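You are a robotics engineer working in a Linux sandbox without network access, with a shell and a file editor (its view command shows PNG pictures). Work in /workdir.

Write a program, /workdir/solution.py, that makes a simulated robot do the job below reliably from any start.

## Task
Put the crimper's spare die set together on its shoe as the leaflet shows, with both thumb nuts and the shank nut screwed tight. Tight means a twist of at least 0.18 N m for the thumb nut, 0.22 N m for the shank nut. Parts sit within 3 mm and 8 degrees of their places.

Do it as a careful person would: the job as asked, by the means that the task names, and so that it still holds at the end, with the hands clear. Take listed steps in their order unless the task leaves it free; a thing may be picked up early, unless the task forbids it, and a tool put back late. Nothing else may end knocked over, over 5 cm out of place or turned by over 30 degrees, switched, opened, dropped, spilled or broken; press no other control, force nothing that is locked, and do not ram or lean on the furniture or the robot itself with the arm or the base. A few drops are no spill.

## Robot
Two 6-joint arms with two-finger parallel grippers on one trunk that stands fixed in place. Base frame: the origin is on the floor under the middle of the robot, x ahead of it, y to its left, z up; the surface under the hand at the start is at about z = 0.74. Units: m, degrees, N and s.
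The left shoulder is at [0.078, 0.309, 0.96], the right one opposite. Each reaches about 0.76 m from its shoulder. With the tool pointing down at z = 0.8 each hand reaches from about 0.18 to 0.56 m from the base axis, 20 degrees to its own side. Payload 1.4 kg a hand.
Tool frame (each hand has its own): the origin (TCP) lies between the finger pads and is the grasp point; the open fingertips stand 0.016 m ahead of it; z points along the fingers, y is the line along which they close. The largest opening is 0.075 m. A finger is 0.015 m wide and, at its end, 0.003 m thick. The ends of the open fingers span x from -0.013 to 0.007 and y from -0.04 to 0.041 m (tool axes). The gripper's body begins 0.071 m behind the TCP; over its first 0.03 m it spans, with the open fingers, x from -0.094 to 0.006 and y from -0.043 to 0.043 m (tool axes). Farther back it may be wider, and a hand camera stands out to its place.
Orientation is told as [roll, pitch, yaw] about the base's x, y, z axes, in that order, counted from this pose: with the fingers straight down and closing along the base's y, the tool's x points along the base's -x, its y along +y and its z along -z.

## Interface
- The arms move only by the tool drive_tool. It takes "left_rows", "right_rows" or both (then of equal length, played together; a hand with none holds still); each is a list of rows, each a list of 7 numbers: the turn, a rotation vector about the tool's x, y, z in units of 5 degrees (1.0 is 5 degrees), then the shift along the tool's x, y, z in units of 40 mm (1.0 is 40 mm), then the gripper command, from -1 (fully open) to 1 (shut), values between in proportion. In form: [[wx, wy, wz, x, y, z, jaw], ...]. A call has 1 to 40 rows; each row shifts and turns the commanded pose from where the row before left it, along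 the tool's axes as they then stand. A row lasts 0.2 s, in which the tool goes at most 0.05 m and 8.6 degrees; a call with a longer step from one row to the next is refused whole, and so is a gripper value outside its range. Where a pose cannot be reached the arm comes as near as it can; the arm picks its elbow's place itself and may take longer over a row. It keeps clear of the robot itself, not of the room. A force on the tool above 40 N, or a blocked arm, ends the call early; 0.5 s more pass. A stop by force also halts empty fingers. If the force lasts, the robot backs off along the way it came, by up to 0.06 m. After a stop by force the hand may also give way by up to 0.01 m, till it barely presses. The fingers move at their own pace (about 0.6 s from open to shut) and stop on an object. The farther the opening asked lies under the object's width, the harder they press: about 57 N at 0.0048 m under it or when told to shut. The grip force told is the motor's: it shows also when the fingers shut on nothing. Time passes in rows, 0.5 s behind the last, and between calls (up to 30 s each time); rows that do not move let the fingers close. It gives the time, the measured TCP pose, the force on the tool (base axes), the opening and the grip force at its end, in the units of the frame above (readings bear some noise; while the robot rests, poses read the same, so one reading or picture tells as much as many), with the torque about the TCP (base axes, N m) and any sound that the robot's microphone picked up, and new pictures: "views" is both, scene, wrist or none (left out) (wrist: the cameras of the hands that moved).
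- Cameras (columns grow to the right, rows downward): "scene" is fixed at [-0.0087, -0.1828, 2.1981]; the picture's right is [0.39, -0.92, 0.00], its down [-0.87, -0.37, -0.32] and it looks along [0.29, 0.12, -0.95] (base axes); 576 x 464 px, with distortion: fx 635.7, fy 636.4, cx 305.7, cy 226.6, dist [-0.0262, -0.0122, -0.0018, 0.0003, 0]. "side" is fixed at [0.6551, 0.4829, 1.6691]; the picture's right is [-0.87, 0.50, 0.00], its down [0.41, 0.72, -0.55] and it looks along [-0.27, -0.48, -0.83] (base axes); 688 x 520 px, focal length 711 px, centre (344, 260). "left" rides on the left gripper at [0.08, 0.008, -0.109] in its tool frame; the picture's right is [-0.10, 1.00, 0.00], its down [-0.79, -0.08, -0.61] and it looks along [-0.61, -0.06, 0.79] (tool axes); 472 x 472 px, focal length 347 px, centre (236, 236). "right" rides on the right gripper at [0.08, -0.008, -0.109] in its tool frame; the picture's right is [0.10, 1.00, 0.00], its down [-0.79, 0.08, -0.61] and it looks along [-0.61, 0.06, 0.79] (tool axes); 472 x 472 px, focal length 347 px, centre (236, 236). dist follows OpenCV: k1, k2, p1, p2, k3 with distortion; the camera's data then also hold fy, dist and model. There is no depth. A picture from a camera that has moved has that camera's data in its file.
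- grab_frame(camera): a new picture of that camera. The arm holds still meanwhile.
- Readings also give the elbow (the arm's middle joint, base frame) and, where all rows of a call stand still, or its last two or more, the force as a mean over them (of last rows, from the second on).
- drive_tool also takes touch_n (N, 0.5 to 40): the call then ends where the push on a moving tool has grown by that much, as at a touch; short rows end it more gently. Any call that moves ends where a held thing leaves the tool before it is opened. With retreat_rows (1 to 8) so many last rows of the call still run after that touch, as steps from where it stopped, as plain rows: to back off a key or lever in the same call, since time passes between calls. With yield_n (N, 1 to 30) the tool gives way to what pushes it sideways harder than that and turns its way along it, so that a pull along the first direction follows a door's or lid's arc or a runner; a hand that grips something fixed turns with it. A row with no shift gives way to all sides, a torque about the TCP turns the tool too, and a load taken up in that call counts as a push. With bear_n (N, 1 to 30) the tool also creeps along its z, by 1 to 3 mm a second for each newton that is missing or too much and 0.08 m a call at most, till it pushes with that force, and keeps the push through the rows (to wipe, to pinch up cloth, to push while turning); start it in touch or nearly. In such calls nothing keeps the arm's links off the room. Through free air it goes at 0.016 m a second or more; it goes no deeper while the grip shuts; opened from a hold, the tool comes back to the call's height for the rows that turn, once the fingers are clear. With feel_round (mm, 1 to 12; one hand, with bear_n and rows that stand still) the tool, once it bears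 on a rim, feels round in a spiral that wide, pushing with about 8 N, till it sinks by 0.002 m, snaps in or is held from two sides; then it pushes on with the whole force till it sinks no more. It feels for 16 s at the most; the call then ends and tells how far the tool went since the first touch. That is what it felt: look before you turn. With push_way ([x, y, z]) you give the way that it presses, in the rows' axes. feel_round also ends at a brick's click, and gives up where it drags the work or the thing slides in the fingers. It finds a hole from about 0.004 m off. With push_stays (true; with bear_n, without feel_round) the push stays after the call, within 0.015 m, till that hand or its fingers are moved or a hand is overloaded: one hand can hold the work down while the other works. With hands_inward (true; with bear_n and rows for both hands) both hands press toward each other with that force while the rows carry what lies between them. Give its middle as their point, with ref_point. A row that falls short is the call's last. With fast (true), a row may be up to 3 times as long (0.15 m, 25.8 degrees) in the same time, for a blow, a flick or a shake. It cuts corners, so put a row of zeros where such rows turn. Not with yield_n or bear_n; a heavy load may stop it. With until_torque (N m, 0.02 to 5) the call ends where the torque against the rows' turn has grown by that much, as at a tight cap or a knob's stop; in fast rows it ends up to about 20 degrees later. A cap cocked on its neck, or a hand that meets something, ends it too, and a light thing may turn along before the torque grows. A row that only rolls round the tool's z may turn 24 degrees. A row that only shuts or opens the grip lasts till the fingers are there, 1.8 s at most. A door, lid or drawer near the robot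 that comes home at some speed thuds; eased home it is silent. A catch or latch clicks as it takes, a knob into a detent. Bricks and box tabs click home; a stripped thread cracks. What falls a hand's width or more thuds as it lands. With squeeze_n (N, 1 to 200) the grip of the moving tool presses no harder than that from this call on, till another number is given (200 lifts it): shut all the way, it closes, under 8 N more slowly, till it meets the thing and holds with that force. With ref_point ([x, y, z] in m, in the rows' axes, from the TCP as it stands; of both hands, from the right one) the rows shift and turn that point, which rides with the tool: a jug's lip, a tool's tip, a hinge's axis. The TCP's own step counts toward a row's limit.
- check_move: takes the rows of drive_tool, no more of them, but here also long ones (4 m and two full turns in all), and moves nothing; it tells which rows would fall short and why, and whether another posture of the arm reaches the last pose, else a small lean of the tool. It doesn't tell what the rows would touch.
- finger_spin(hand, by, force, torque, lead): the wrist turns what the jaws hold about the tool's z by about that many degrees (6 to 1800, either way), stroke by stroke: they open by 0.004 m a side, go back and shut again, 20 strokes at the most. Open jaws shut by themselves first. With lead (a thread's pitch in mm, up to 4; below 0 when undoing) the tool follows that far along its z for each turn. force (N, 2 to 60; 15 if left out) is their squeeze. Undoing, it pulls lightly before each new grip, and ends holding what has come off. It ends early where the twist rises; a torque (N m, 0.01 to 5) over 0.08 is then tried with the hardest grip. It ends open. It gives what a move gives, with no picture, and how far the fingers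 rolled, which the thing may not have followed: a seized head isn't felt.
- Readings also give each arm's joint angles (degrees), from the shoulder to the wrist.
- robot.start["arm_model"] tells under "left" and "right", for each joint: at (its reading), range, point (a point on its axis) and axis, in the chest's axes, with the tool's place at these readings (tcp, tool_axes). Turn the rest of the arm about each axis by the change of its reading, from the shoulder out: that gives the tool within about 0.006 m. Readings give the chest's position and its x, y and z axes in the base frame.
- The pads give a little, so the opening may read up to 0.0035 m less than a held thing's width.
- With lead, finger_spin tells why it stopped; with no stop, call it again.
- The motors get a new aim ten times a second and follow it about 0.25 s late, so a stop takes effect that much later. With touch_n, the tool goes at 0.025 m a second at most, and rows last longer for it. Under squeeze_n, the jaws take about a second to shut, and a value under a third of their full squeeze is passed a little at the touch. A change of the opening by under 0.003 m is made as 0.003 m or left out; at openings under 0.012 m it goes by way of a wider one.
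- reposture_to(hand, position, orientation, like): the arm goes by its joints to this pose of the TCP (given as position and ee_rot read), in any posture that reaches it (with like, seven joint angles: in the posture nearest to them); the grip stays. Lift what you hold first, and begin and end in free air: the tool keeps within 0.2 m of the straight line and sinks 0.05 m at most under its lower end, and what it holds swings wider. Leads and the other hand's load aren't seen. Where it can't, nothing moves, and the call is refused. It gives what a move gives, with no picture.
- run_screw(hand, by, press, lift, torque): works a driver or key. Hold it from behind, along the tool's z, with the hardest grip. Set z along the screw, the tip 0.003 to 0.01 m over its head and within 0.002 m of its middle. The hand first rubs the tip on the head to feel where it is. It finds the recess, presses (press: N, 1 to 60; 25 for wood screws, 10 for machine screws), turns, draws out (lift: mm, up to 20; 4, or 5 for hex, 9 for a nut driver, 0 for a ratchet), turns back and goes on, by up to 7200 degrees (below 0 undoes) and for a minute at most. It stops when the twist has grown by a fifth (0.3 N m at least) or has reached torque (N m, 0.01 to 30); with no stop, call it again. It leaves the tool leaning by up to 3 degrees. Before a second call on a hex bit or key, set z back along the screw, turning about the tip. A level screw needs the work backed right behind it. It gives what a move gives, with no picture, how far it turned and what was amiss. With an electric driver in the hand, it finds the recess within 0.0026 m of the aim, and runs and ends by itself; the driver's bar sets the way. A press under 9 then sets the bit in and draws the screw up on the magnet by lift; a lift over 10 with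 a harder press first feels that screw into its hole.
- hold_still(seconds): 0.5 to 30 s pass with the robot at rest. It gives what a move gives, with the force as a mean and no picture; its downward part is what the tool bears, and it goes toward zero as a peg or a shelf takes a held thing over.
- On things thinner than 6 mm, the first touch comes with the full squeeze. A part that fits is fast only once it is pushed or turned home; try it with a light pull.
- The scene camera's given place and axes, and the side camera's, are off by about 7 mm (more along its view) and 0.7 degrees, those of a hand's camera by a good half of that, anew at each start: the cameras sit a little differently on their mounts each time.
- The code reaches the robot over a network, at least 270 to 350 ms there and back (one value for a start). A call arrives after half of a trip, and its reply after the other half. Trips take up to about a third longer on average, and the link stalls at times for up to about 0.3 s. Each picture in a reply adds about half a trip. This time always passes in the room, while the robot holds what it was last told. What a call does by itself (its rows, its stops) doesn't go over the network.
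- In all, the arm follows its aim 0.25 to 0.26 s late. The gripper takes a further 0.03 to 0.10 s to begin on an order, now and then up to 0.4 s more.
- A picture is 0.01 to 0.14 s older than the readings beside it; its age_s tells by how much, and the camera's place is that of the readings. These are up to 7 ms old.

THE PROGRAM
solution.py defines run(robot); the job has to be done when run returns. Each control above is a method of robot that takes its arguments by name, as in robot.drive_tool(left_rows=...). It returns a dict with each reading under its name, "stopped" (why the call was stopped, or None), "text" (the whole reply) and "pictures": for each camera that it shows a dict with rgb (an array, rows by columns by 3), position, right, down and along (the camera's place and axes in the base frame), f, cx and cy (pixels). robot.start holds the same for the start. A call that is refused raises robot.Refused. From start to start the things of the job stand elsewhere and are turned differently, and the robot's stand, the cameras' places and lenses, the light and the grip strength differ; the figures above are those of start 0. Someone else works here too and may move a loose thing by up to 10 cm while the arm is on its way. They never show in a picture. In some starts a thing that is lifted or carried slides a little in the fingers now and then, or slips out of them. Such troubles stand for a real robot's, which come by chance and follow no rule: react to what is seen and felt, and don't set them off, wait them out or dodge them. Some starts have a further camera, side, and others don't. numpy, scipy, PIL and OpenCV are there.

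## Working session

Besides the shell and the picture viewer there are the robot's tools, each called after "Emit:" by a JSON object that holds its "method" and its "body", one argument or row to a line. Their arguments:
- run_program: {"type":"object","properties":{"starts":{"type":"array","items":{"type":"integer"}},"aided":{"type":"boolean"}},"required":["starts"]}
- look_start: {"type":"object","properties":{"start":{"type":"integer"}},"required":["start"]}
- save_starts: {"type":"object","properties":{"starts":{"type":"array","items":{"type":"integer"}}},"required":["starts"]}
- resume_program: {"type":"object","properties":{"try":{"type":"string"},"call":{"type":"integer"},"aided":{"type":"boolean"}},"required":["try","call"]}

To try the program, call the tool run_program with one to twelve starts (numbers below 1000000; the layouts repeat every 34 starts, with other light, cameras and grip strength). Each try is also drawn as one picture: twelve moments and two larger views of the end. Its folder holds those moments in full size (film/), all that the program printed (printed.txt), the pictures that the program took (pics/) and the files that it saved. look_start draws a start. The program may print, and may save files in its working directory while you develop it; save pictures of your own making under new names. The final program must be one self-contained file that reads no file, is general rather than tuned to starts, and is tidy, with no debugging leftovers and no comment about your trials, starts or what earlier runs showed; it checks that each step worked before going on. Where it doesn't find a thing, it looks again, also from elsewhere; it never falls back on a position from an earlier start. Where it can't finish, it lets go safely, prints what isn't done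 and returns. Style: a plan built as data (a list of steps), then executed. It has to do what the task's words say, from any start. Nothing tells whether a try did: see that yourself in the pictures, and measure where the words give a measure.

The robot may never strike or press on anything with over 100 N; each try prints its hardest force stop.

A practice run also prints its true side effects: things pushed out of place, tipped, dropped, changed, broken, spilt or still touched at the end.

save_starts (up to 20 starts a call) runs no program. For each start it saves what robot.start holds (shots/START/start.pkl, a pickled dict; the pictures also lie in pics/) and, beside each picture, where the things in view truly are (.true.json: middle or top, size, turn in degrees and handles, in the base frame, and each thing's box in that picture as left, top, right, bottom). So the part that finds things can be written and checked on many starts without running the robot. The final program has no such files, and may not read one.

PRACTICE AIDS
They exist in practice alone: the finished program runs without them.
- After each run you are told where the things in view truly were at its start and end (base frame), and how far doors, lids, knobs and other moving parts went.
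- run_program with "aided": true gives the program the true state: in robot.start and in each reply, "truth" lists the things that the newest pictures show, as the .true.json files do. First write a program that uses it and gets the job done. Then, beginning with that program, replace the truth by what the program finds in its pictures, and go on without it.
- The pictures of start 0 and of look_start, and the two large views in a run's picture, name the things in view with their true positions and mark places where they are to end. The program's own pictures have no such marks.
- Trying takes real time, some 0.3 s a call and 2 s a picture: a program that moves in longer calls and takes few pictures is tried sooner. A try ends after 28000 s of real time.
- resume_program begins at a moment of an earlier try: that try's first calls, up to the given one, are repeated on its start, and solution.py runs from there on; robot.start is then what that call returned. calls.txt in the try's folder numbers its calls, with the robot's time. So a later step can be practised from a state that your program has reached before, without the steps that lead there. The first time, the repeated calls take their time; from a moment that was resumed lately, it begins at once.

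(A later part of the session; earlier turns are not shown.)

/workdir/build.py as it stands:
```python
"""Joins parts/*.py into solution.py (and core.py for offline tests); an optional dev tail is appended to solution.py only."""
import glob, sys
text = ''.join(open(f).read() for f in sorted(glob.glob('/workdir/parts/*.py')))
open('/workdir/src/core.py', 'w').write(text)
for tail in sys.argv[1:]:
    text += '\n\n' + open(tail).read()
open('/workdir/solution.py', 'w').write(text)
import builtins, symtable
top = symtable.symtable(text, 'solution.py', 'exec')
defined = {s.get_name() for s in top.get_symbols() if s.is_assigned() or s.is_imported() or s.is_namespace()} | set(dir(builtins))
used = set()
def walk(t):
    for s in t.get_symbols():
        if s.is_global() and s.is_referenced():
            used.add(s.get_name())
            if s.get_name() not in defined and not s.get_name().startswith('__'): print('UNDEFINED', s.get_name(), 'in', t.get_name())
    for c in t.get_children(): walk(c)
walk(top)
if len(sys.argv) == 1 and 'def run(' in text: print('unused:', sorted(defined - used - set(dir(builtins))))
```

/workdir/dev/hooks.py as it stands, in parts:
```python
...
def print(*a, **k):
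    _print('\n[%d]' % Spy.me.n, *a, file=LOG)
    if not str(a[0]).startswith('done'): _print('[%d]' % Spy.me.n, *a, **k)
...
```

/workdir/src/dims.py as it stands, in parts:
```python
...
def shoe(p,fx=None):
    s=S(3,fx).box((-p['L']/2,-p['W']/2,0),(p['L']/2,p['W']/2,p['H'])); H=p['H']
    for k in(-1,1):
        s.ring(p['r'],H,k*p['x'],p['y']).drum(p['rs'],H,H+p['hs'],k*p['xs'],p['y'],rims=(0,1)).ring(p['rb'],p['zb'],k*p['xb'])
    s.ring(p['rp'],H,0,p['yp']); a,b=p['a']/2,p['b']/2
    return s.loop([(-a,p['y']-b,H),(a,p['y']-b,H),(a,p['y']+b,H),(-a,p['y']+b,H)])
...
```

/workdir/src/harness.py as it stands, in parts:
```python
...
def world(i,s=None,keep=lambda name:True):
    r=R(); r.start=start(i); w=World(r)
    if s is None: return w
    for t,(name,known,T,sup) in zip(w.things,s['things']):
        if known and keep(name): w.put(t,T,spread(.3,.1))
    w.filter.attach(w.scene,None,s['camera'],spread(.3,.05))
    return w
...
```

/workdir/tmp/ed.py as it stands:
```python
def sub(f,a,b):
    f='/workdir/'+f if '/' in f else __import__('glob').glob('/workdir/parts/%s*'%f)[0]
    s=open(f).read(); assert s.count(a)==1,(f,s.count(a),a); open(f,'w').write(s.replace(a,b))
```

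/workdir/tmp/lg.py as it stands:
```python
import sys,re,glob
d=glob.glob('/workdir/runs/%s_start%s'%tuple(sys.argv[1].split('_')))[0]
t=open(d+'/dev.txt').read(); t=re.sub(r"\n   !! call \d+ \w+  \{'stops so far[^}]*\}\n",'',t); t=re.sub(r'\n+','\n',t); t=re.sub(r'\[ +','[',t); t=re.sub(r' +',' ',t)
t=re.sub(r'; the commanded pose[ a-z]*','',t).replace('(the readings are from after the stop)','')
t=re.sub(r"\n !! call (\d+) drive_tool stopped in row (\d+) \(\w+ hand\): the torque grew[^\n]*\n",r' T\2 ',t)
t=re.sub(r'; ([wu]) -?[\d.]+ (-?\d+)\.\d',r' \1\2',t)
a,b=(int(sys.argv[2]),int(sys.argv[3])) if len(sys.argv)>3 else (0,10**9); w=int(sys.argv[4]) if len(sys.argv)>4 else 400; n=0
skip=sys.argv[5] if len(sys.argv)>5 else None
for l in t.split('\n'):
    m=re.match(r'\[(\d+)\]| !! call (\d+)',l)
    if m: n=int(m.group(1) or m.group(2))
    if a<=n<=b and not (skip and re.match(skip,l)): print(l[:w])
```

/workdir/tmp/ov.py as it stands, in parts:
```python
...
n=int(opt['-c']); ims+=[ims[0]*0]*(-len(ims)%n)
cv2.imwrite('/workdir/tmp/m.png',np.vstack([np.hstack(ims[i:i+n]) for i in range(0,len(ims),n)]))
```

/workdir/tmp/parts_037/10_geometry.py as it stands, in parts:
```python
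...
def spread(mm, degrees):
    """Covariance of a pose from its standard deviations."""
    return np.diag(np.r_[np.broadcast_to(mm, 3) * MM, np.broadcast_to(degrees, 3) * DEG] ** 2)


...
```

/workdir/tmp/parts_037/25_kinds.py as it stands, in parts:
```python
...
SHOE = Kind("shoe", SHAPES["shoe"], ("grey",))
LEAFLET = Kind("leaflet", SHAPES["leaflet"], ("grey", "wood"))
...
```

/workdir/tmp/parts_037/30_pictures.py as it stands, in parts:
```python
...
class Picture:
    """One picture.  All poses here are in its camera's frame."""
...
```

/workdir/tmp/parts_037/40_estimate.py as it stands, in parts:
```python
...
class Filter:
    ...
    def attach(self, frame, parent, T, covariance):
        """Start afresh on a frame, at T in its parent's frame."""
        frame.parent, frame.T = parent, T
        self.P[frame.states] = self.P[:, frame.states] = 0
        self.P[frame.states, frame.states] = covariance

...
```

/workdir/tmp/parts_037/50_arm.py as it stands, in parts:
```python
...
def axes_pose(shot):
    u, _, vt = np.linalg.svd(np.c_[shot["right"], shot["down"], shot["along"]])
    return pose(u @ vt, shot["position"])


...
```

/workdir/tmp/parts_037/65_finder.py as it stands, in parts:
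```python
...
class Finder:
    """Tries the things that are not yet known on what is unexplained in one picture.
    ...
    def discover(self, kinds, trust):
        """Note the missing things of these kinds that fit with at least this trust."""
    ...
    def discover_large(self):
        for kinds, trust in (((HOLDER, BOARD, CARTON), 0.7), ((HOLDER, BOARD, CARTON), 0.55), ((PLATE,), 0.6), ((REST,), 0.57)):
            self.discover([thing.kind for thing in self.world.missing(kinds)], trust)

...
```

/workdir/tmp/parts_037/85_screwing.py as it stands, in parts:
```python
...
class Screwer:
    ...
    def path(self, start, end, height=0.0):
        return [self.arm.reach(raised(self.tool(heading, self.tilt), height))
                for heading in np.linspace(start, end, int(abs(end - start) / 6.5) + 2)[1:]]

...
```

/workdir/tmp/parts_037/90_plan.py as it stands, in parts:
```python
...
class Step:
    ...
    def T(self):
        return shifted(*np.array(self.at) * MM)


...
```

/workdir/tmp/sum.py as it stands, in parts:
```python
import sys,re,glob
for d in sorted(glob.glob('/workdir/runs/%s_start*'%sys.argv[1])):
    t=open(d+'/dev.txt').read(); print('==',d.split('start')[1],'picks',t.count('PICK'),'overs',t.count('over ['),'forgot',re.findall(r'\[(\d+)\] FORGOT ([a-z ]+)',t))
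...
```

```bash
cd /workdir && python - <<'E'
import sys; sys.path.insert(0,'tmp')
from ed import sub
sub('30','''    TINTS = (("mat", (-0.7, 0.05))''','''    MAT = np.array([-0.77, 0.06])
    TINTS = (("mat", (-0.7, 0.05))''')
sub('30','''        """How much redder and bluer than green each pixel is, whatever its brightness."""
        level = np.log(cv2.GaussianBlur(self.rgb.astype(np.float32), (0, 0), 0.8) + 6)
        return level[..., ::2] - level[..., 1:2]
''','''        """How much redder and bluer than green each pixel is, less the colour cast that shows on the mat."""
        level = np.log(cv2.GaussianBlur(self.rgb.astype(np.float32), (0, 0), 0.8) + 6)
        tint = level[..., ::2] - level[..., 1:2]
        some, mat = tint[::4, ::4].reshape(-1, 2), self.MAT
        for _ in range(5):
            mat = np.median([*some[np.linalg.norm(some - mat, axis=1) < 0.25], *[self.MAT] * 200], axis=0)
        return tint - 0.9 * (mat - self.MAT)
''')
E
python build.py dev/hooks.py
cat > tmp/lf.py <<'E'
import os; os.environ['OMP_NUM_THREADS']=os.environ['OPENBLAS_NUM_THREADS']='1'
import sys; sys.path.insert(0,'/workdir/src')
from harness import *
cv2.setNumThreads(1)
from multiprocessing import Pool
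def load(f):
    d=json.load(open(f[:-4]+'.json')); d['rgb']=cv2.imread(f)[...,::-1].copy(); return d
def scenes():
    seen={}
    for d in sorted(glob.glob('/workdir/runs/0[23]*_start*')+glob.glob('/workdir/runs/019*_start*')+glob.glob('/workdir/runs/0[4-9]*_start*')):
        fs=[f for f in sorted(glob.glob(d+'/pics/00*_scene.png')) if '/000_' not in f]
        if fs: seen[int(d.split('start')[1])]=fs[0]
    return sorted(seen.items())
def job(a):
    i,f=a; sh=load(f); p=Picture(sh); w=world(i); w.filter.attach(w.scene,None,axes_pose(sh),spread(9,.7))
    fi=Finder(w,p,w.scene); log=[]; core.dev_find=lambda fi,find,thing,trust: log.append((find.kind.name,find.trust,bool(thing)))
    t=time.time(); fi.discover([SHOE],.6); out=''
    if w.shoe.known:
        fi.discover([LEAFLET],.45); fi.discover_large()
        L=w.things[1]
        if L.known: out='leaflet rel %s yaw %.0f'%(np.round(L.T[:2,3]*1000),np.degrees(np.arctan2(L.T[1,0],L.T[0,0])))
    best={}
    for n,tr,th in log: best[n]=max(best.get(n,0),tr)
    return '%3d %2d %.0fs '%(i,i%34,time.time()-t)+' '.join('%s %.2f'%(n.split()[-1][:4],v) for n,v in best.items())+' '+out+' MISSING '+','.join(t.kind.name for t in w.things[:7] if not t.known)
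if __name__=='__main__':
    with Pool(2) as P:
        for r in P.map(job,sorted(scenes(),key=lambda a:a[0]%34),1): print(r)
E
time python tmp/lf.py
```

```text
  0  0 12s shoe 0.75 leaf 0.77 boar 0.88 hold 0.68 cart 0.35 plat 0.67 rest 0.57 leaflet rel [  0. 157.] yaw 0 MISSING rest,carton
170  0 5s shoe 0.84 leaf 0.74 boar 0.87 cart 0.71 hold 0.92 plat 0.78 rest 0.76 leaflet rel [  0. 156.] yaw -0 MISSING 
  1  1 9s shoe 0.79 leaf 0.66 boar 0.92 hold 0.89 cart 0.34 plat 0.87 rest 0.89 leaflet rel [-24. 150.] yaw 2 MISSING carton
103  1 9s shoe 0.67 leaf 0.66 boar 0.88 hold 0.82 cart 0.23 plat 0.76 rest 0.85 leaflet rel [-24. 151.] yaw 2 MISSING carton
205  1 5s shoe 0.75 leaf 0.60 boar 0.81 hold 0.77 cart 0.83 plat 0.81 rest 0.71 leaflet rel [-24. 148.] yaw 2 MISSING 
 36  2 8s shoe 0.72 leaf 0.64 boar 0.87 hold 0.77 cart 0.39 plat 0.83 rest 0.88 leaflet rel [ -9. 169.] yaw -0 MISSING carton
104  2 8s shoe 0.78 leaf 0.72 boar 0.90 hold 0.86 cart 0.30 plat 0.87 rest 0.72 leaflet rel [ -8. 166.] yaw 0 MISSING carton
206  2 7s shoe 0.76 leaf 0.79 boar 0.86 hold 0.86 cart 0.69 plat 0.88 rest 0.80 leaflet rel [ -8. 169.] yaw 0 MISSING 
  3  3 10s shoe 0.84 leaf 0.59 boar 0.88 hold 0.77 cart 0.26 plat 0.82 rest 0.41 leaflet rel [ 26. 157.] yaw 0 MISSING rest,carton
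 37  3 4s shoe 0.76 leaf 0.63 boar 0.80 hold 0.94 cart 0.79 plat 0.79 leaflet rel [ 27. 160.] yaw -0 MISSING rest
207  3 4s shoe 0.79 leaf 0.75 boar 0.74 hold 0.76 cart 0.81 plat 0.69 rest 0.08 leaflet rel [ 26. 159.] yaw 0 MISSING rest
  4  4 9s shoe 0.75 leaf 0.70 boar 0.84 hold 0.86 cart 0.51 plat 0.84 rest 0.73 leaflet rel [-13. 139.] yaw 1 MISSING carton
174  4 4s shoe 0.81 leaf 0.67 boar 0.91 hold 0.94 cart 0.81 plat 0.78 rest 0.78 leaflet rel [-15. 143.] yaw 2 MISSING 
  5  5 4s shoe 0.84 leaf 0.73 boar 0.90 hold 0.83 cart 0.74 plat 0.81 rest 0.79 leaflet rel [-86. 102.] yaw 7 MISSING 
107  5 4s shoe 0.72 leaf 0.78 boar 0.82 hold 0.75 cart 0.82 plat 0.74 rest 0.69 leaflet rel [-85. 100.] yaw 7 MISSING 
209  5 4s shoe 0.72 leaf 0.68 cart 0.79 boar 0.90 hold 0.85 plat 0.84 rest 0.82 leaflet rel [-85. 104.] yaw 7 MISSING 
  6  6 6s shoe 0.74 leaf 0.63 boar 0.84 hold 0.74 cart 0.67 plat 0.68 rest 0.69 leaflet rel [ -7. 153.] yaw -3 MISSING 
176  6 4s shoe 0.75 leaf 0.47 boar 0.90 hold 0.78 cart 0.77 plat 0.75 rest 0.70 leaflet rel [ -6. 153.] yaw -3 MISSING 
 41  7 6s shoe 0.74 leaf 0.66 boar 0.86 hold 0.65 cart 0.77 plat 0.79 rest 0.84 leaflet rel [-44. 103.] yaw 2 MISSING 
177  7 4s shoe 0.80 leaf 0.52 boar 0.83 hold 0.80 cart 0.79 plat 0.77 rest 0.87 leaflet rel [-41.  99.] yaw 2 MISSING 
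  8  8 8s shoe 0.84 leaf 0.72 boar 0.79 hold 0.85 cart 0.69 plat 0.86 rest 0.80 leaflet rel [  1. 160.] yaw -0 MISSING 
212  8 7s shoe 0.74 leaf 0.64 boar 0.70 hold 0.82 cart 0.82 plat 0.66 rest 0.67 leaflet rel [  0. 157.] yaw 0 MISSING 
  9  9 5s shoe 0.71 leaf 0.48 boar 0.89 hold 0.84 cart 0.74 plat 0.70 rest 0.71 leaflet rel [  5. 156.] yaw -1 MISSING 
 43  9 5s shoe 0.76 leaf 0.86 boar 0.81 hold 0.91 cart 0.81 plat 0.71 rest 0.69 leaflet rel [  5. 156.] yaw -1 MISSING 
 44 10 8s shoe 0.75 leaf 0.61 boar 0.77 hold 0.69 cart 0.74 plat 0.78 rest 0.72 leaflet rel [ -1. 161.] yaw 0 MISSING 
180 10 4s shoe 0.75 leaf 0.72 boar 0.89 hold 0.89 cart 0.82 plat 0.74 rest 0.87 leaflet rel [ -0. 160.] yaw 0 MISSING 
 45 11 4s shoe 0.75 leaf 0.90 boar 0.85 hold 0.83 cart 0.86 plat 0.85 rest 0.73 leaflet rel [-19. 161.] yaw -0 MISSING 
181 11 4s shoe 0.81 leaf 0.73 boar 0.91 hold 0.79 cart 0.82 plat 0.83 rest 0.73 leaflet rel [-18. 160.] yaw -0 MISSING 
 46 12 8s shoe 0.71 leaf 0.82 boar 0.78 hold 0.79 cart 0.31 plat 0.91 rest 0.80 leaflet rel [ -0. 155.] yaw 0 MISSING carton
114 12 9s shoe 0.63 leaf 0.78 boar 0.83 hold 0.84 cart 0.16 plat 0.69 rest 0.71 leaflet rel [ -0. 156.] yaw 0 MISSING carton
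 13 13 4s shoe 0.82 leaf 0.61 boar 0.83 hold 0.71 cart 0.79 plat 0.82 rest 0.87 leaflet rel [ -7. 161.] yaw -1 MISSING 
183 13 12s shoe 0.80 leaf 0.70 hold 0.88 boar 0.63 cart 0.37 plat 0.79 rest 0.69 leaflet rel [ -8. 164.] yaw -2 MISSING carton
 48 14 4s shoe 0.75 leaf 0.73 boar 0.85 hold 0.86 cart 0.83 plat 0.78 rest 0.71 leaflet rel [ -2. 160.] yaw 0 MISSING 
116 14 3s shoe 0.86 leaf 0.65 boar 0.89 hold 0.94 cart 0.77 plat 0.75 rest 0.83 leaflet rel [  0. 157.] yaw 0 MISSING 
 49 15 5s shoe 0.84 leaf 0.67 boar 0.80 hold 0.85 cart 0.75 plat 0.82 rest 0.77 leaflet rel [ 22. 156.] yaw -0 MISSING 
185 15 8s shoe 0.81 leaf 0.64 boar 0.88 hold 0.76 cart 0.29 plat 0.86 rest 0.87 leaflet rel [ 22. 155.] yaw 0 MISSING carton
 50 16 8s shoe 0.80 leaf 0.75 boar 0.82 hold 0.96 cart 0.68 plat 0.83 rest 0.15 leaflet rel [  0. 155.] yaw -0 MISSING rest
186 16 7s shoe 0.82 leaf 0.60 boar 0.92 hold 0.81 cart 0.56 plat 0.81 rest 0.26 leaflet rel [ -0. 157.] yaw 0 MISSING rest
 17 17 10s shoe 0.63 leaf 0.80 cart 0.80 boar 0.82 hold 0.64 plat 0.86 rest 0.87 leaflet rel [ 32. 152.] yaw -2 MISSING 
 51 17 4s shoe 0.69 leaf 0.74 boar 0.88 cart 0.72 hold 0.78 plat 0.84 rest 0.86 leaflet rel [ 33. 149.] yaw -2 MISSING 
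 52 18 5s shoe 0.79 leaf 0.65 boar 0.70 hold 0.74 cart 0.81 plat 0.70 rest 0.67 leaflet rel [-34. 153.] yaw 2 MISSING 
188 18 9s shoe 0.75 leaf 0.61 boar 0.78 hold 0.82 cart 0.32 plat 0.72 rest 0.64 leaflet rel [-33. 152.] yaw 2 MISSING carton
 53 19 3s shoe 0.74 leaf 0.48 boar 0.87 cart 0.82 hold 0.76 plat 0.77 rest 0.86 leaflet rel [ 14. 159.] yaw -1 MISSING 
121 19 4s shoe 0.77 leaf 0.71 boar 0.90 hold 0.79 cart 0.73 plat 0.85 rest 0.85 leaflet rel [ 14. 157.] yaw -1 MISSING 
 54 20 8s shoe 0.77 leaf 0.71 boar 0.90 hold 0.73 cart 0.29 plat 0.80 rest 0.34 leaflet rel [ -1. 161.] yaw 0 MISSING rest,carton
190 20 4s shoe 0.78 leaf 0.69 boar 0.78 hold 0.93 cart 0.73 plat 0.74 rest 0.15 leaflet rel [  1. 160.] yaw -0 MISSING rest
 21 21 7s shoe 0.73 leaf 0.58 boar 0.76 hold 0.64 cart 0.79 plat 0.72 rest 0.84 leaflet rel [ -0. 155.] yaw 0 MISSING 
123 21 9s shoe 0.74 leaf 0.87 boar 0.77 hold 0.84 cart 0.20 plat 0.77 rest 0.75 leaflet rel [ -1. 157.] yaw 0 MISSING carton
 22 22 9s shoe 0.75 leaf 0.62 boar 0.93 hold 0.72 cart 0.37 plat 0.82 leaflet rel [ 59. 157.] yaw 2 MISSING rest,carton
192 22 8s shoe 0.75 leaf 0.89 boar 0.83 hold 0.85 cart 0.07 plat 0.69 rest 0.04 leaflet rel [ 63. 156.] yaw 2 MISSING rest,carton
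 57 23 5s shoe 0.76 leaf 0.75 boar 0.81 hold 0.75 cart 0.83 plat 0.79 rest 0.71 leaflet rel [ 15. 150.] yaw 5 MISSING 
193 23 4s shoe 0.76 leaf 0.69 boar 0.72 hold 0.77 cart 0.72 plat 0.73 rest 0.85 leaflet rel [ 13. 149.] yaw 4 MISSING 
 58 24 3s shoe 0.81 leaf 0.68 boar 0.84 hold 0.88 cart 0.79 plat 0.79 rest 0.74 leaflet rel [-28. 152.] yaw 4 MISSING 
194 24 4s shoe 0.71 leaf 0.66 boar 0.84 hold 0.81 cart 0.78 plat 0.74 rest 0.83 leaflet rel [-29. 153.] yaw 4 MISSING 
 59 25 8s shoe 0.79 leaf 0.91 boar 0.85 hold 0.73 cart 0.59 plat 0.82 rest 0.74 leaflet rel [ -0. 156.] yaw 0 MISSING 
127 25 4s shoe 0.80 leaf 0.87 boar 0.84 hold 0.74 cart 0.75 plat 0.76 rest 0.76 leaflet rel [  0. 155.] yaw 0 MISSING 
 26 26 9s shoe 0.73 leaf 0.59 boar 0.70 hold 0.68 cart 0.39 plat 0.85 rest 0.73 leaflet rel [ -1. 163.] yaw -0 MISSING carton
 60 26 9s shoe 0.76 leaf 0.81 boar 0.71 hold 0.65 cart 0.42 plat 0.80 rest 0.67 leaflet rel [  1. 157.] yaw -0 MISSING carton
 27 27 5s shoe 0.70 leaf 0.63 boar 0.87 hold 0.84 cart 0.72 plat 0.82 rest 0.79 leaflet rel [ -2. 159.] yaw 0 MISSING 
197 27 9s shoe 0.74 leaf 0.23 boar 0.89 hold 0.85 cart 0.64 plat 0.85 rest 0.78  MISSING leaflet,carton
 62 28 7s shoe 0.84 leaf 0.56 boar 0.91 hold 0.88 cart 0.23 plat 0.85 rest 0.80 leaflet rel [  4. 159.] yaw 1 MISSING carton
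198 28 4s shoe 0.74 leaf 0.80 boar 0.87 hold 0.85 cart 0.87 plat 0.73 rest 0.71 leaflet rel [  4. 160.] yaw 1 MISSING 
 29 29 10s shoe 0.70 leaf 0.52 boar 0.92 hold 0.68 cart 0.32 plat 0.79 rest 0.81 leaflet rel [ -1. 159.] yaw -0 MISSING carton
199 29 11s shoe 0.70 leaf 0.48 boar 0.81 hold 0.84 cart 0.23 plat 0.87 rest 0.84 leaflet rel [  2. 157.] yaw -0 MISSING carton
 30 30 7s shoe 0.74 leaf 0.79 boar 0.84 hold 0.66 cart 0.82 plat 0.66 rest 0.37 leaflet rel [-34. 121.] yaw 1 MISSING rest
 64 30 8s shoe 0.79 leaf 0.74 boar 0.76 hold 0.79 cart 0.00 plat 0.67 rest 0.37 leaflet rel [-33. 121.] yaw 1 MISSING rest,carton
 31 31 5s shoe 0.76 leaf 0.64 boar 0.96 cart 0.70 hold 0.86 plat 0.79 rest 0.79 leaflet rel [ 29. 151.] yaw 2 MISSING 
201 31 4s shoe 0.75 leaf 0.74 boar 0.89 hold 0.82 cart 0.82 plat 0.72 rest 0.71 leaflet rel [ 29. 148.] yaw 2 MISSING 
 66 32 4s shoe 0.72 leaf 0.60 cart 0.80 boar 0.88 hold 0.77 plat 0.79 rest 0.79 leaflet rel [  0. 160.] yaw -0 MISSING 
134 32 5s shoe 0.80 leaf 0.77 hold 0.76 boar 0.78 cart 0.84 plat 0.67 rest 0.47 leaflet rel [  0. 157.] yaw 0 MISSING rest
 33 33 5s shoe 0.71 leaf 0.49 boar 0.80 hold 0.85 cart 0.79 plat 0.64 rest 0.54 leaflet rel [ 14. 150.] yaw 2 MISSING rest
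203 33 4s shoe 0.74 leaf 0.65 boar 0.78 hold 0.89 cart 0.83 plat 0.59 leaflet rel [ 13. 151.] yaw 2 MISSING rest,punch plate
real	3m52.000s
user	7m23.328s
sys	0m10.650s
```

```bash
cd /workdir && cat > tmp/mv.py <<'E'
"""did the leaflet or the other fixtures move between the first overview and the last film frame"""
import sys; sys.path.insert(0,'/workdir/src')
from harness import *
def load(f):
    d=json.load(open(f[:-4]+'.json')); d['rgb']=cv2.imread(f)[...,::-1].copy(); return d
ims=[]
for run in sys.argv[1:]:
  for d in sorted(glob.glob('/workdir/runs/%s_start*'%run)):
    fs=[f for f in sorted(glob.glob(d+'/pics/00*_scene.png')) if '/000_' not in f]
    a=cv2.imread(fs[0]); b=cv2.imread(sorted(glob.glob(d+'/film/*.png'))[-1]); b=cv2.resize(b,a.shape[1::-1])
    g=lambda x: cv2.cvtColor(x,cv2.COLOR_BGR2GRAY).astype(np.float32)
    A,B=g(a),g(b); B*=np.median(A)/np.median(B)
    im=np.clip(np.dstack([B,B,A]),0,255).astype(np.uint8); cv2.putText(im,d[-3:],(4,20),0,.7,(0,255,255),2); ims.append(cv2.resize(im,(460,370),interpolation=cv2.INTER_AREA))
n=4; ims+=[ims[0]*0]*(-len(ims)%n)
cv2.imwrite('/workdir/tmp/m.png',np.vstack([np.hstack(ims[i:i+n]) for i in range(0,len(ims),n)]))
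E
python tmp/mv.py 036; cp tmp/m.png tmp/m036.png; python tmp/mv.py 037
```

```text
(no output)
```

View /workdir/tmp/m036.png

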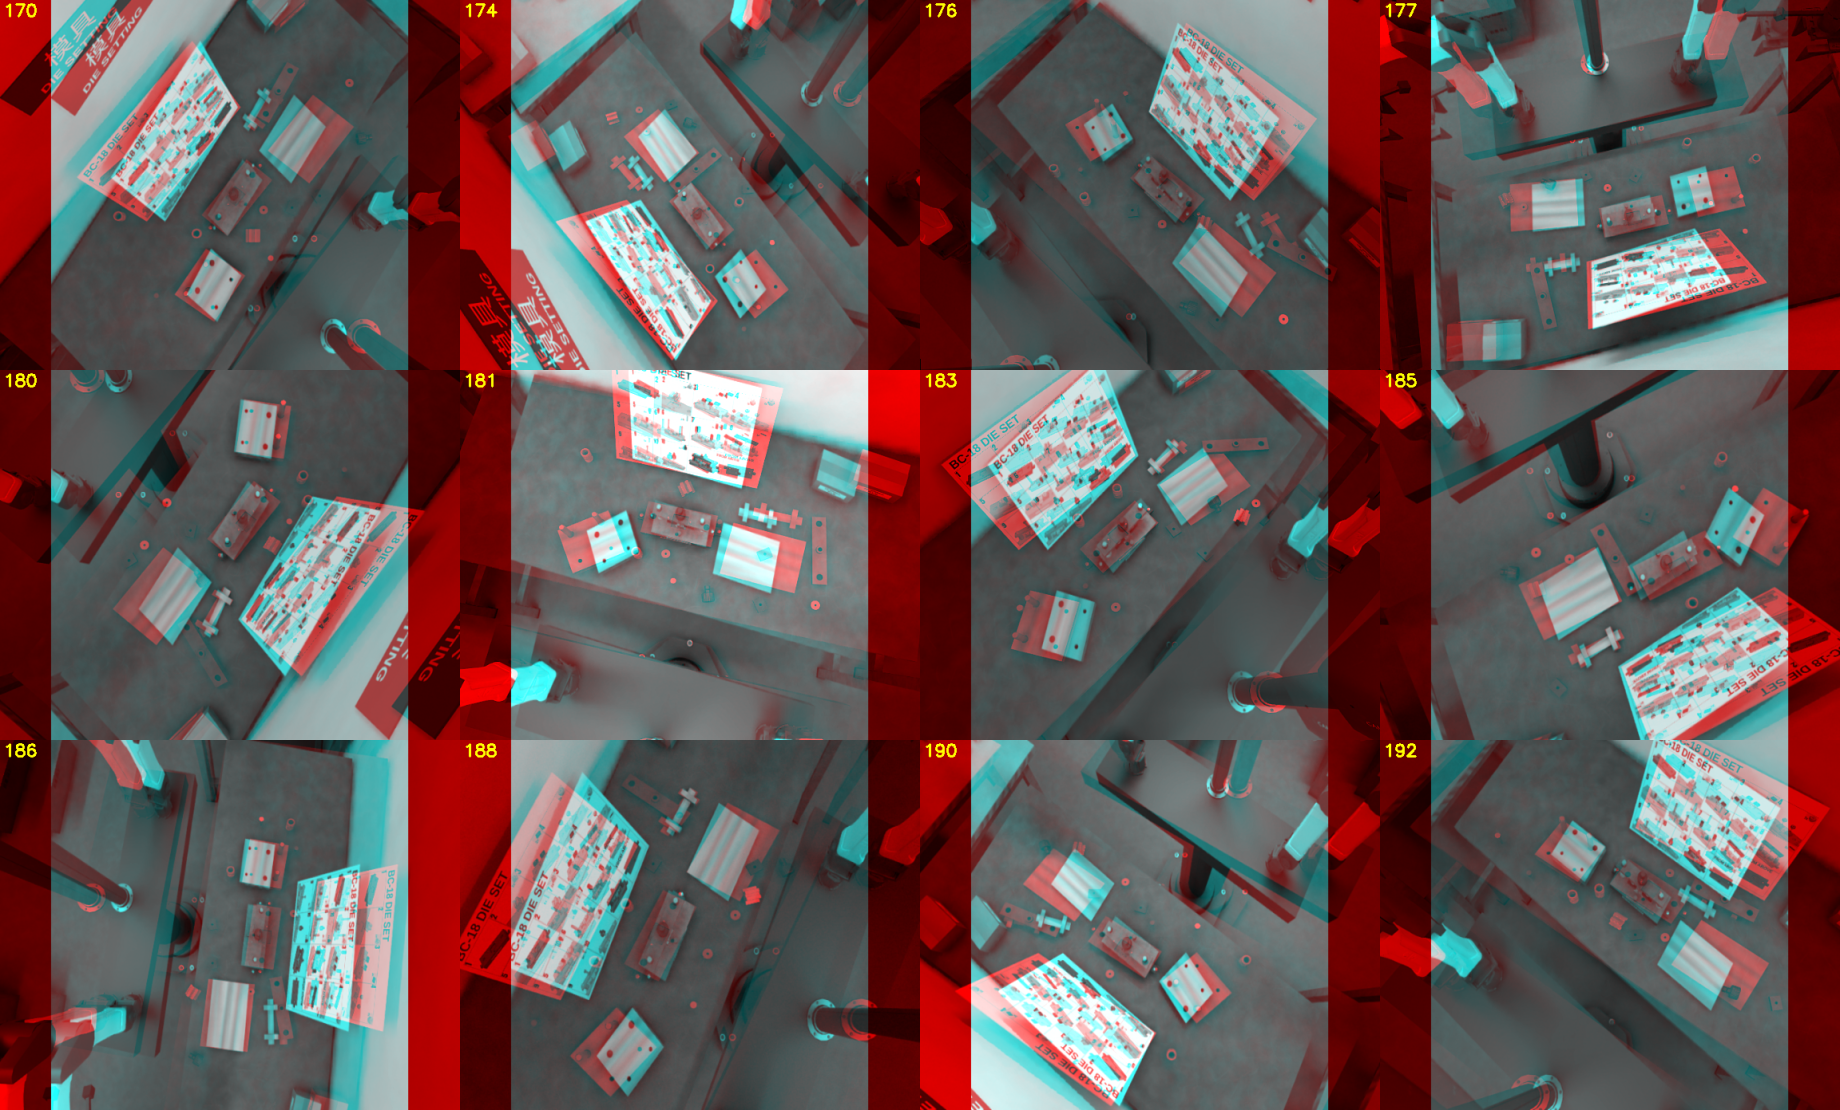

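View /workdir/tmp/m.png

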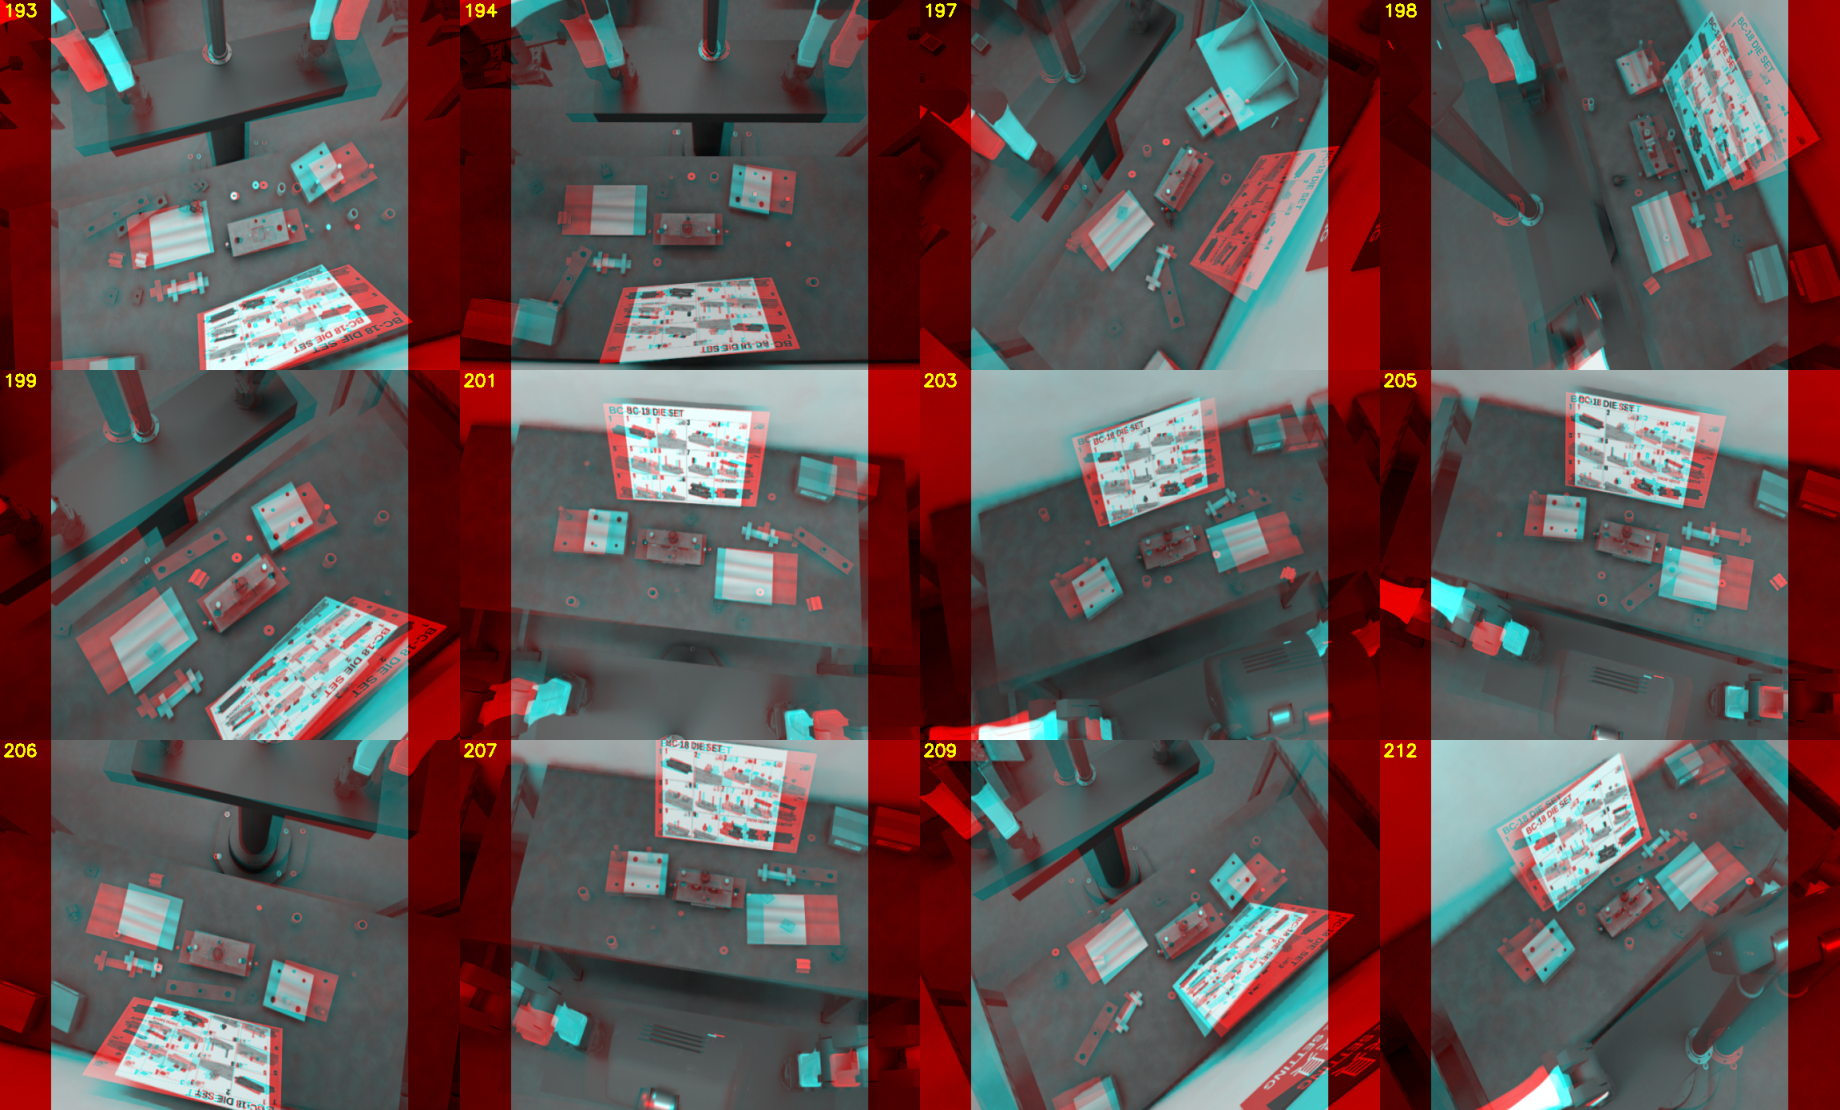

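```bash
cd /workdir && cat > tmp/mv.py <<'E'
"""first against last film frame: what moved shows in colour"""
import sys,glob,cv2,numpy as np
ims=[]
for run in sys.argv[1:]:
  for d in sorted(glob.glob('/workdir/runs/%s_start*'%run)):
    fs=sorted(glob.glob(d+'/film/*.png')); a,b=cv2.imread(fs[0]),cv2.imread(fs[-1])
    cols=np.where(a.max(axis=(0,2))>20)[0]; a,b=a[:,cols[0]:cols[-1]],b[:,cols[0]:cols[-1]]
    g=lambda x: cv2.cvtColor(x,cv2.COLOR_BGR2GRAY).astype(np.float32)
    A,B=g(a),g(b)
    im=np.clip(np.dstack([B,B,A])*1.2,0,255).astype(np.uint8); im=cv2.resize(im,(310,250),interpolation=cv2.INTER_AREA); cv2.putText(im,d.split('start')[1],(4,20),0,.7,(0,255,255),2); ims.append(im)
n=6; ims+=[ims[0]*0]*(-len(ims)%n)
cv2.imwrite('/workdir/tmp/m.png',np.vstack([np.hstack(ims[i:i+n]) for i in range(0,len(ims),n)]))
E
python tmp/mv.py 036 037
```

```text
(no output)
```

View /workdir/tmp/m.png

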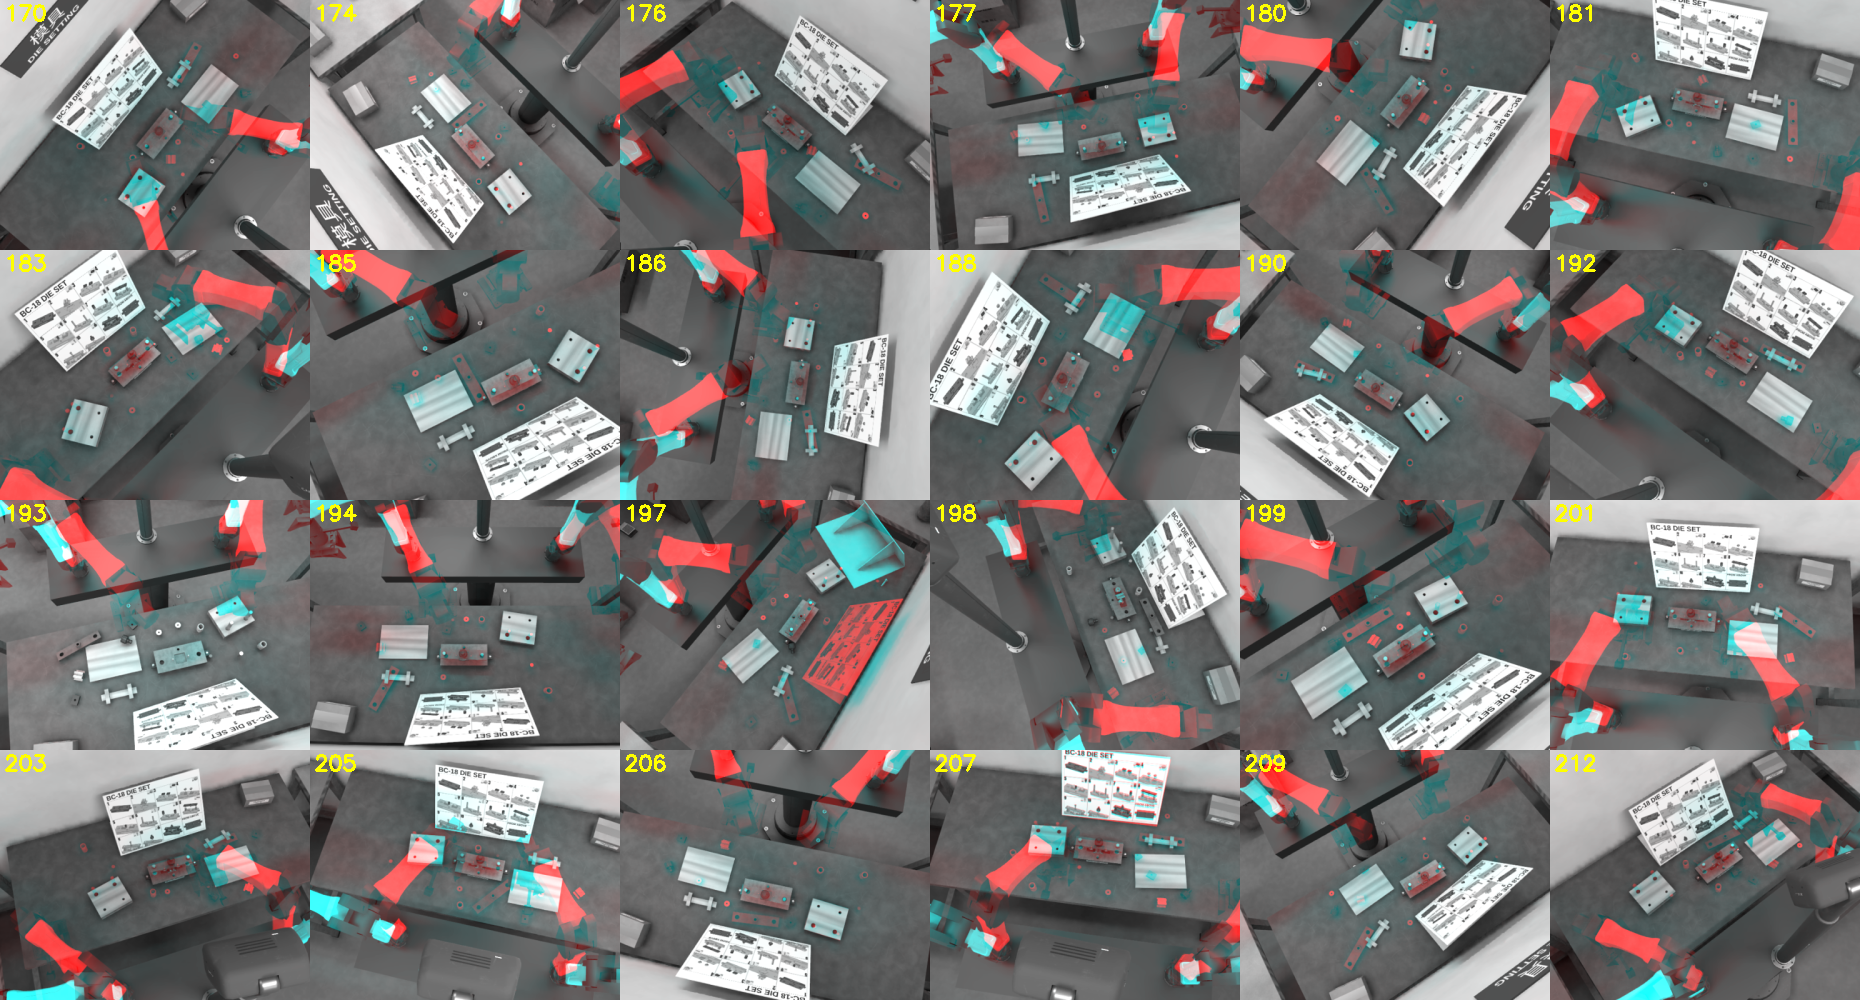

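```bash
cd /workdir && python - <<'E'
import glob,cv2,numpy as np
fs=sorted(glob.glob('runs/037_start207/film/*.png')); a=cv2.imread(fs[0]); print(a.shape)
g=lambda x: cv2.cvtColor(x,cv2.COLOR_BGR2GRAY).astype(np.float32)
h,w=a.shape[:2]; box=(slice(0,int(.12*h)),slice(int(.45*w),int(.7*w)))
for f in fs: print(f.split('/')[-1],np.round(cv2.phaseCorrelate(g(a)[box],g(cv2.imread(f))[box])[0],1))
E
python tmp/lg.py 037_207 0 2000 130 '\[\d+\] (FOUND|weak|extra)|z |sits|SCREW|in ' | head -60
```

```text
(400, 640, 3)
00_0s.png [0. 0.]
01_65s.png [0.2 0. ]
02_107s.png [0.2 0. ]
03_226s.png [0.2 0. ]
04_375s.png [0.2 0. ]
05_578s.png [0.2 0. ]
06_793s.png [0.2 0. ]
07_1085s.png [-0.8 -1.7]
08_1335s.png [-0.8 -1.7]
09_1642s.png [-0.8 -1.7]
10_1939s.png [-0.8 -1.7]
11_2340s.png [-0.8 -1.8]

[44] t=137 PICK die block right direct tilt 35 cost 1.6 opening 42.0; 
[57] place direct cost 3.0 drop 0 width 23.7 slid [-0.2 0.1 -0.1 0. -0.2 0.3]; over [-0.6 -0.2 8. 0.4 0.2 0. ]; in 0 1.8; in 0 -1.
[70] done: die block in its pocket
[73] t=193 PICK clamp right direct tilt 51 cost 2.7 opening 46.0; 
[84] place direct cost 4.5 drop 0 width 27.4 slid [-0.1 -0.1 1.8 -0.1 0.1 -0. ]; over [-0.6 -0.6 20.7 0.4 0.1 -0. ]; in 0 16.0; in
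[100] done: clamp on the left stud
[103] t=270 PICK clamp right direct tilt 40 cost 2.5 opening 46.0; 
[115] place direct cost 3.1 drop 8 width 27.4 slid [0.1 0. 0.2 -0.3 -0.1 -0.2]; over [0.5 0.6 19.6 0. 0.1 0. ]; in 0 18.3; in 2 18
[140] done: clamp on the right stud
[145] t=364 PICK thumb nut left direct tilt 20 cost 0.8 opening 42.6; 
[158] place direct cost 1.3 drop 4.5 width 24.0 slid [1.1 0. -0.2 0. 0.3 -0.3]; over [-0.7 0.3 11.4 0.2 -0. -0.2]; in 0 8.2; in 0 
[362] done: thumb nut tight on the left stud
[367] t=880 PICK punch plate right via tilt 30 cost 2.6 opening 38.4; 
[381] place via cost 0.4 drop 0 width 19.7 slid [2. -0.2 -0.5 0.4 0.3 0.3]; over [0.4 -1.7 3.6 0. -0.1 -0.6]; in 0 0.1; sits 319.8
[395] t=946 PICK thumb nut right direct tilt 55 cost 3.4 opening 42.6; 
[397] thumb nut tight on the right stud: the thumb nut is not where it was
[402] t=985 PICK thumb nut right direct tilt 55 cost 4.9 opening 42.6; 
[413] place direct cost 3.7 drop 4.5 width 23.4 slid [2.2 0.1 2.5 0. 0.4 0.1]; over [0.3 -0.9 11.6 0.2 0.1 0. ]; in 0 6.1; in 0 6.
[638] done: thumb nut tight on the right stud
[642] t=1528 PICK stop pin left direct tilt 15 cost 0.3 opening 32.0; 
[653] place direct cost 1.6 drop 0 width 12.5 slid [0.7 0.3 1.4 -0.2 0.3 0.2]; over [-0.1 0.5 11.3 0.2 -0. -0. ]; in 0 5.0; in 0 0
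[669] done: stop pin in the front hole
[672] t=1577 PICK pillar left direct tilt 25 cost 0.3 opening 34.0; 
[686] place direct cost 0.5 drop 0 width 15.0 slid [2.1 -0.3 -0.9 0.2 0.8 -0.2]; over [-0.4 0.2 25.3 -0.2 -0.3 -0.1]; in 0 17.5; i
[700] done: pillar in the left hole
[703] t=1627 PICK pillar left direct tilt 35 cost 0.6 opening 34.0; 
[714] place direct cost 1.3 drop 0 width 15.0 slid [1.2 -0.1 0.1 0.1 0.1 -0. ]; over [0.2 0.1 20.5 0.1 -0.2 -0.2]; in 0 14.3; in 0
[731] done: pillar in the right hole
[734] t=1677 PICK spring left direct tilt -15 cost 0.3 opening 44.0; 
[746] place direct cost 1.1 drop 0 width 24.8 slid [-0.2 0.1 0.3 -0.2 -0.3 0. ]; over [0.5 -0.4 78. -0. 0. 0.2]; in 0 67.5; in 0 5
[765] done: spring over the left pillar
[768] t=1740 PICK spring left direct tilt 35 cost 0.6 opening 44.0; 
[784] place direct cost 1.6 drop 0 width 25.8 slid [1.1 -0. -1.4 -0.1 0.7 -0.3]; over [0.9 0.4 72. -0.1 0.2 -0.1]; in 0 59.7; in 0
[805] done: spring over the right pillar
[808] t=1808 PICK punch plate left direct tilt 40 cost 2.5 opening 58.0; 
[820] place direct cost 2.0 drop 0 width 39.7 slid [0.5 0.1 0.2 0.2 0.1 0. ]; over [0.1 -0.8 35. -0.1 -0.3 -0.3]; in 0 23.7; in 0 
[835] done: punch plate on the pillars
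[838] t=1885 PICK punch left direct tilt 30 cost 0.4 opening 34.0; 
[850] place direct cost 1.2 drop 0 width 14.6 slid [-0. -0.1 -0.4 0.3 -0. 0.1]; over [-0.8 -0.1 38.6 0.6 0.2 -0.1]; in 0 27.5; in 
[871] done: punch through the boss
[876] t=1952 PICK shank nut right direct tilt -27 cost 2.3 opening 45.0; 
[889] place direct cost 5.1 drop 6 width 33.8 slid [-3.2 -0. -0.9 -0.2 -0.5 -0.4]; over [-1. -0.8 18.2 -0.2 0.1 0. ]; in 0 7.7; in
[1050] done: shank nut tight on the boss
```

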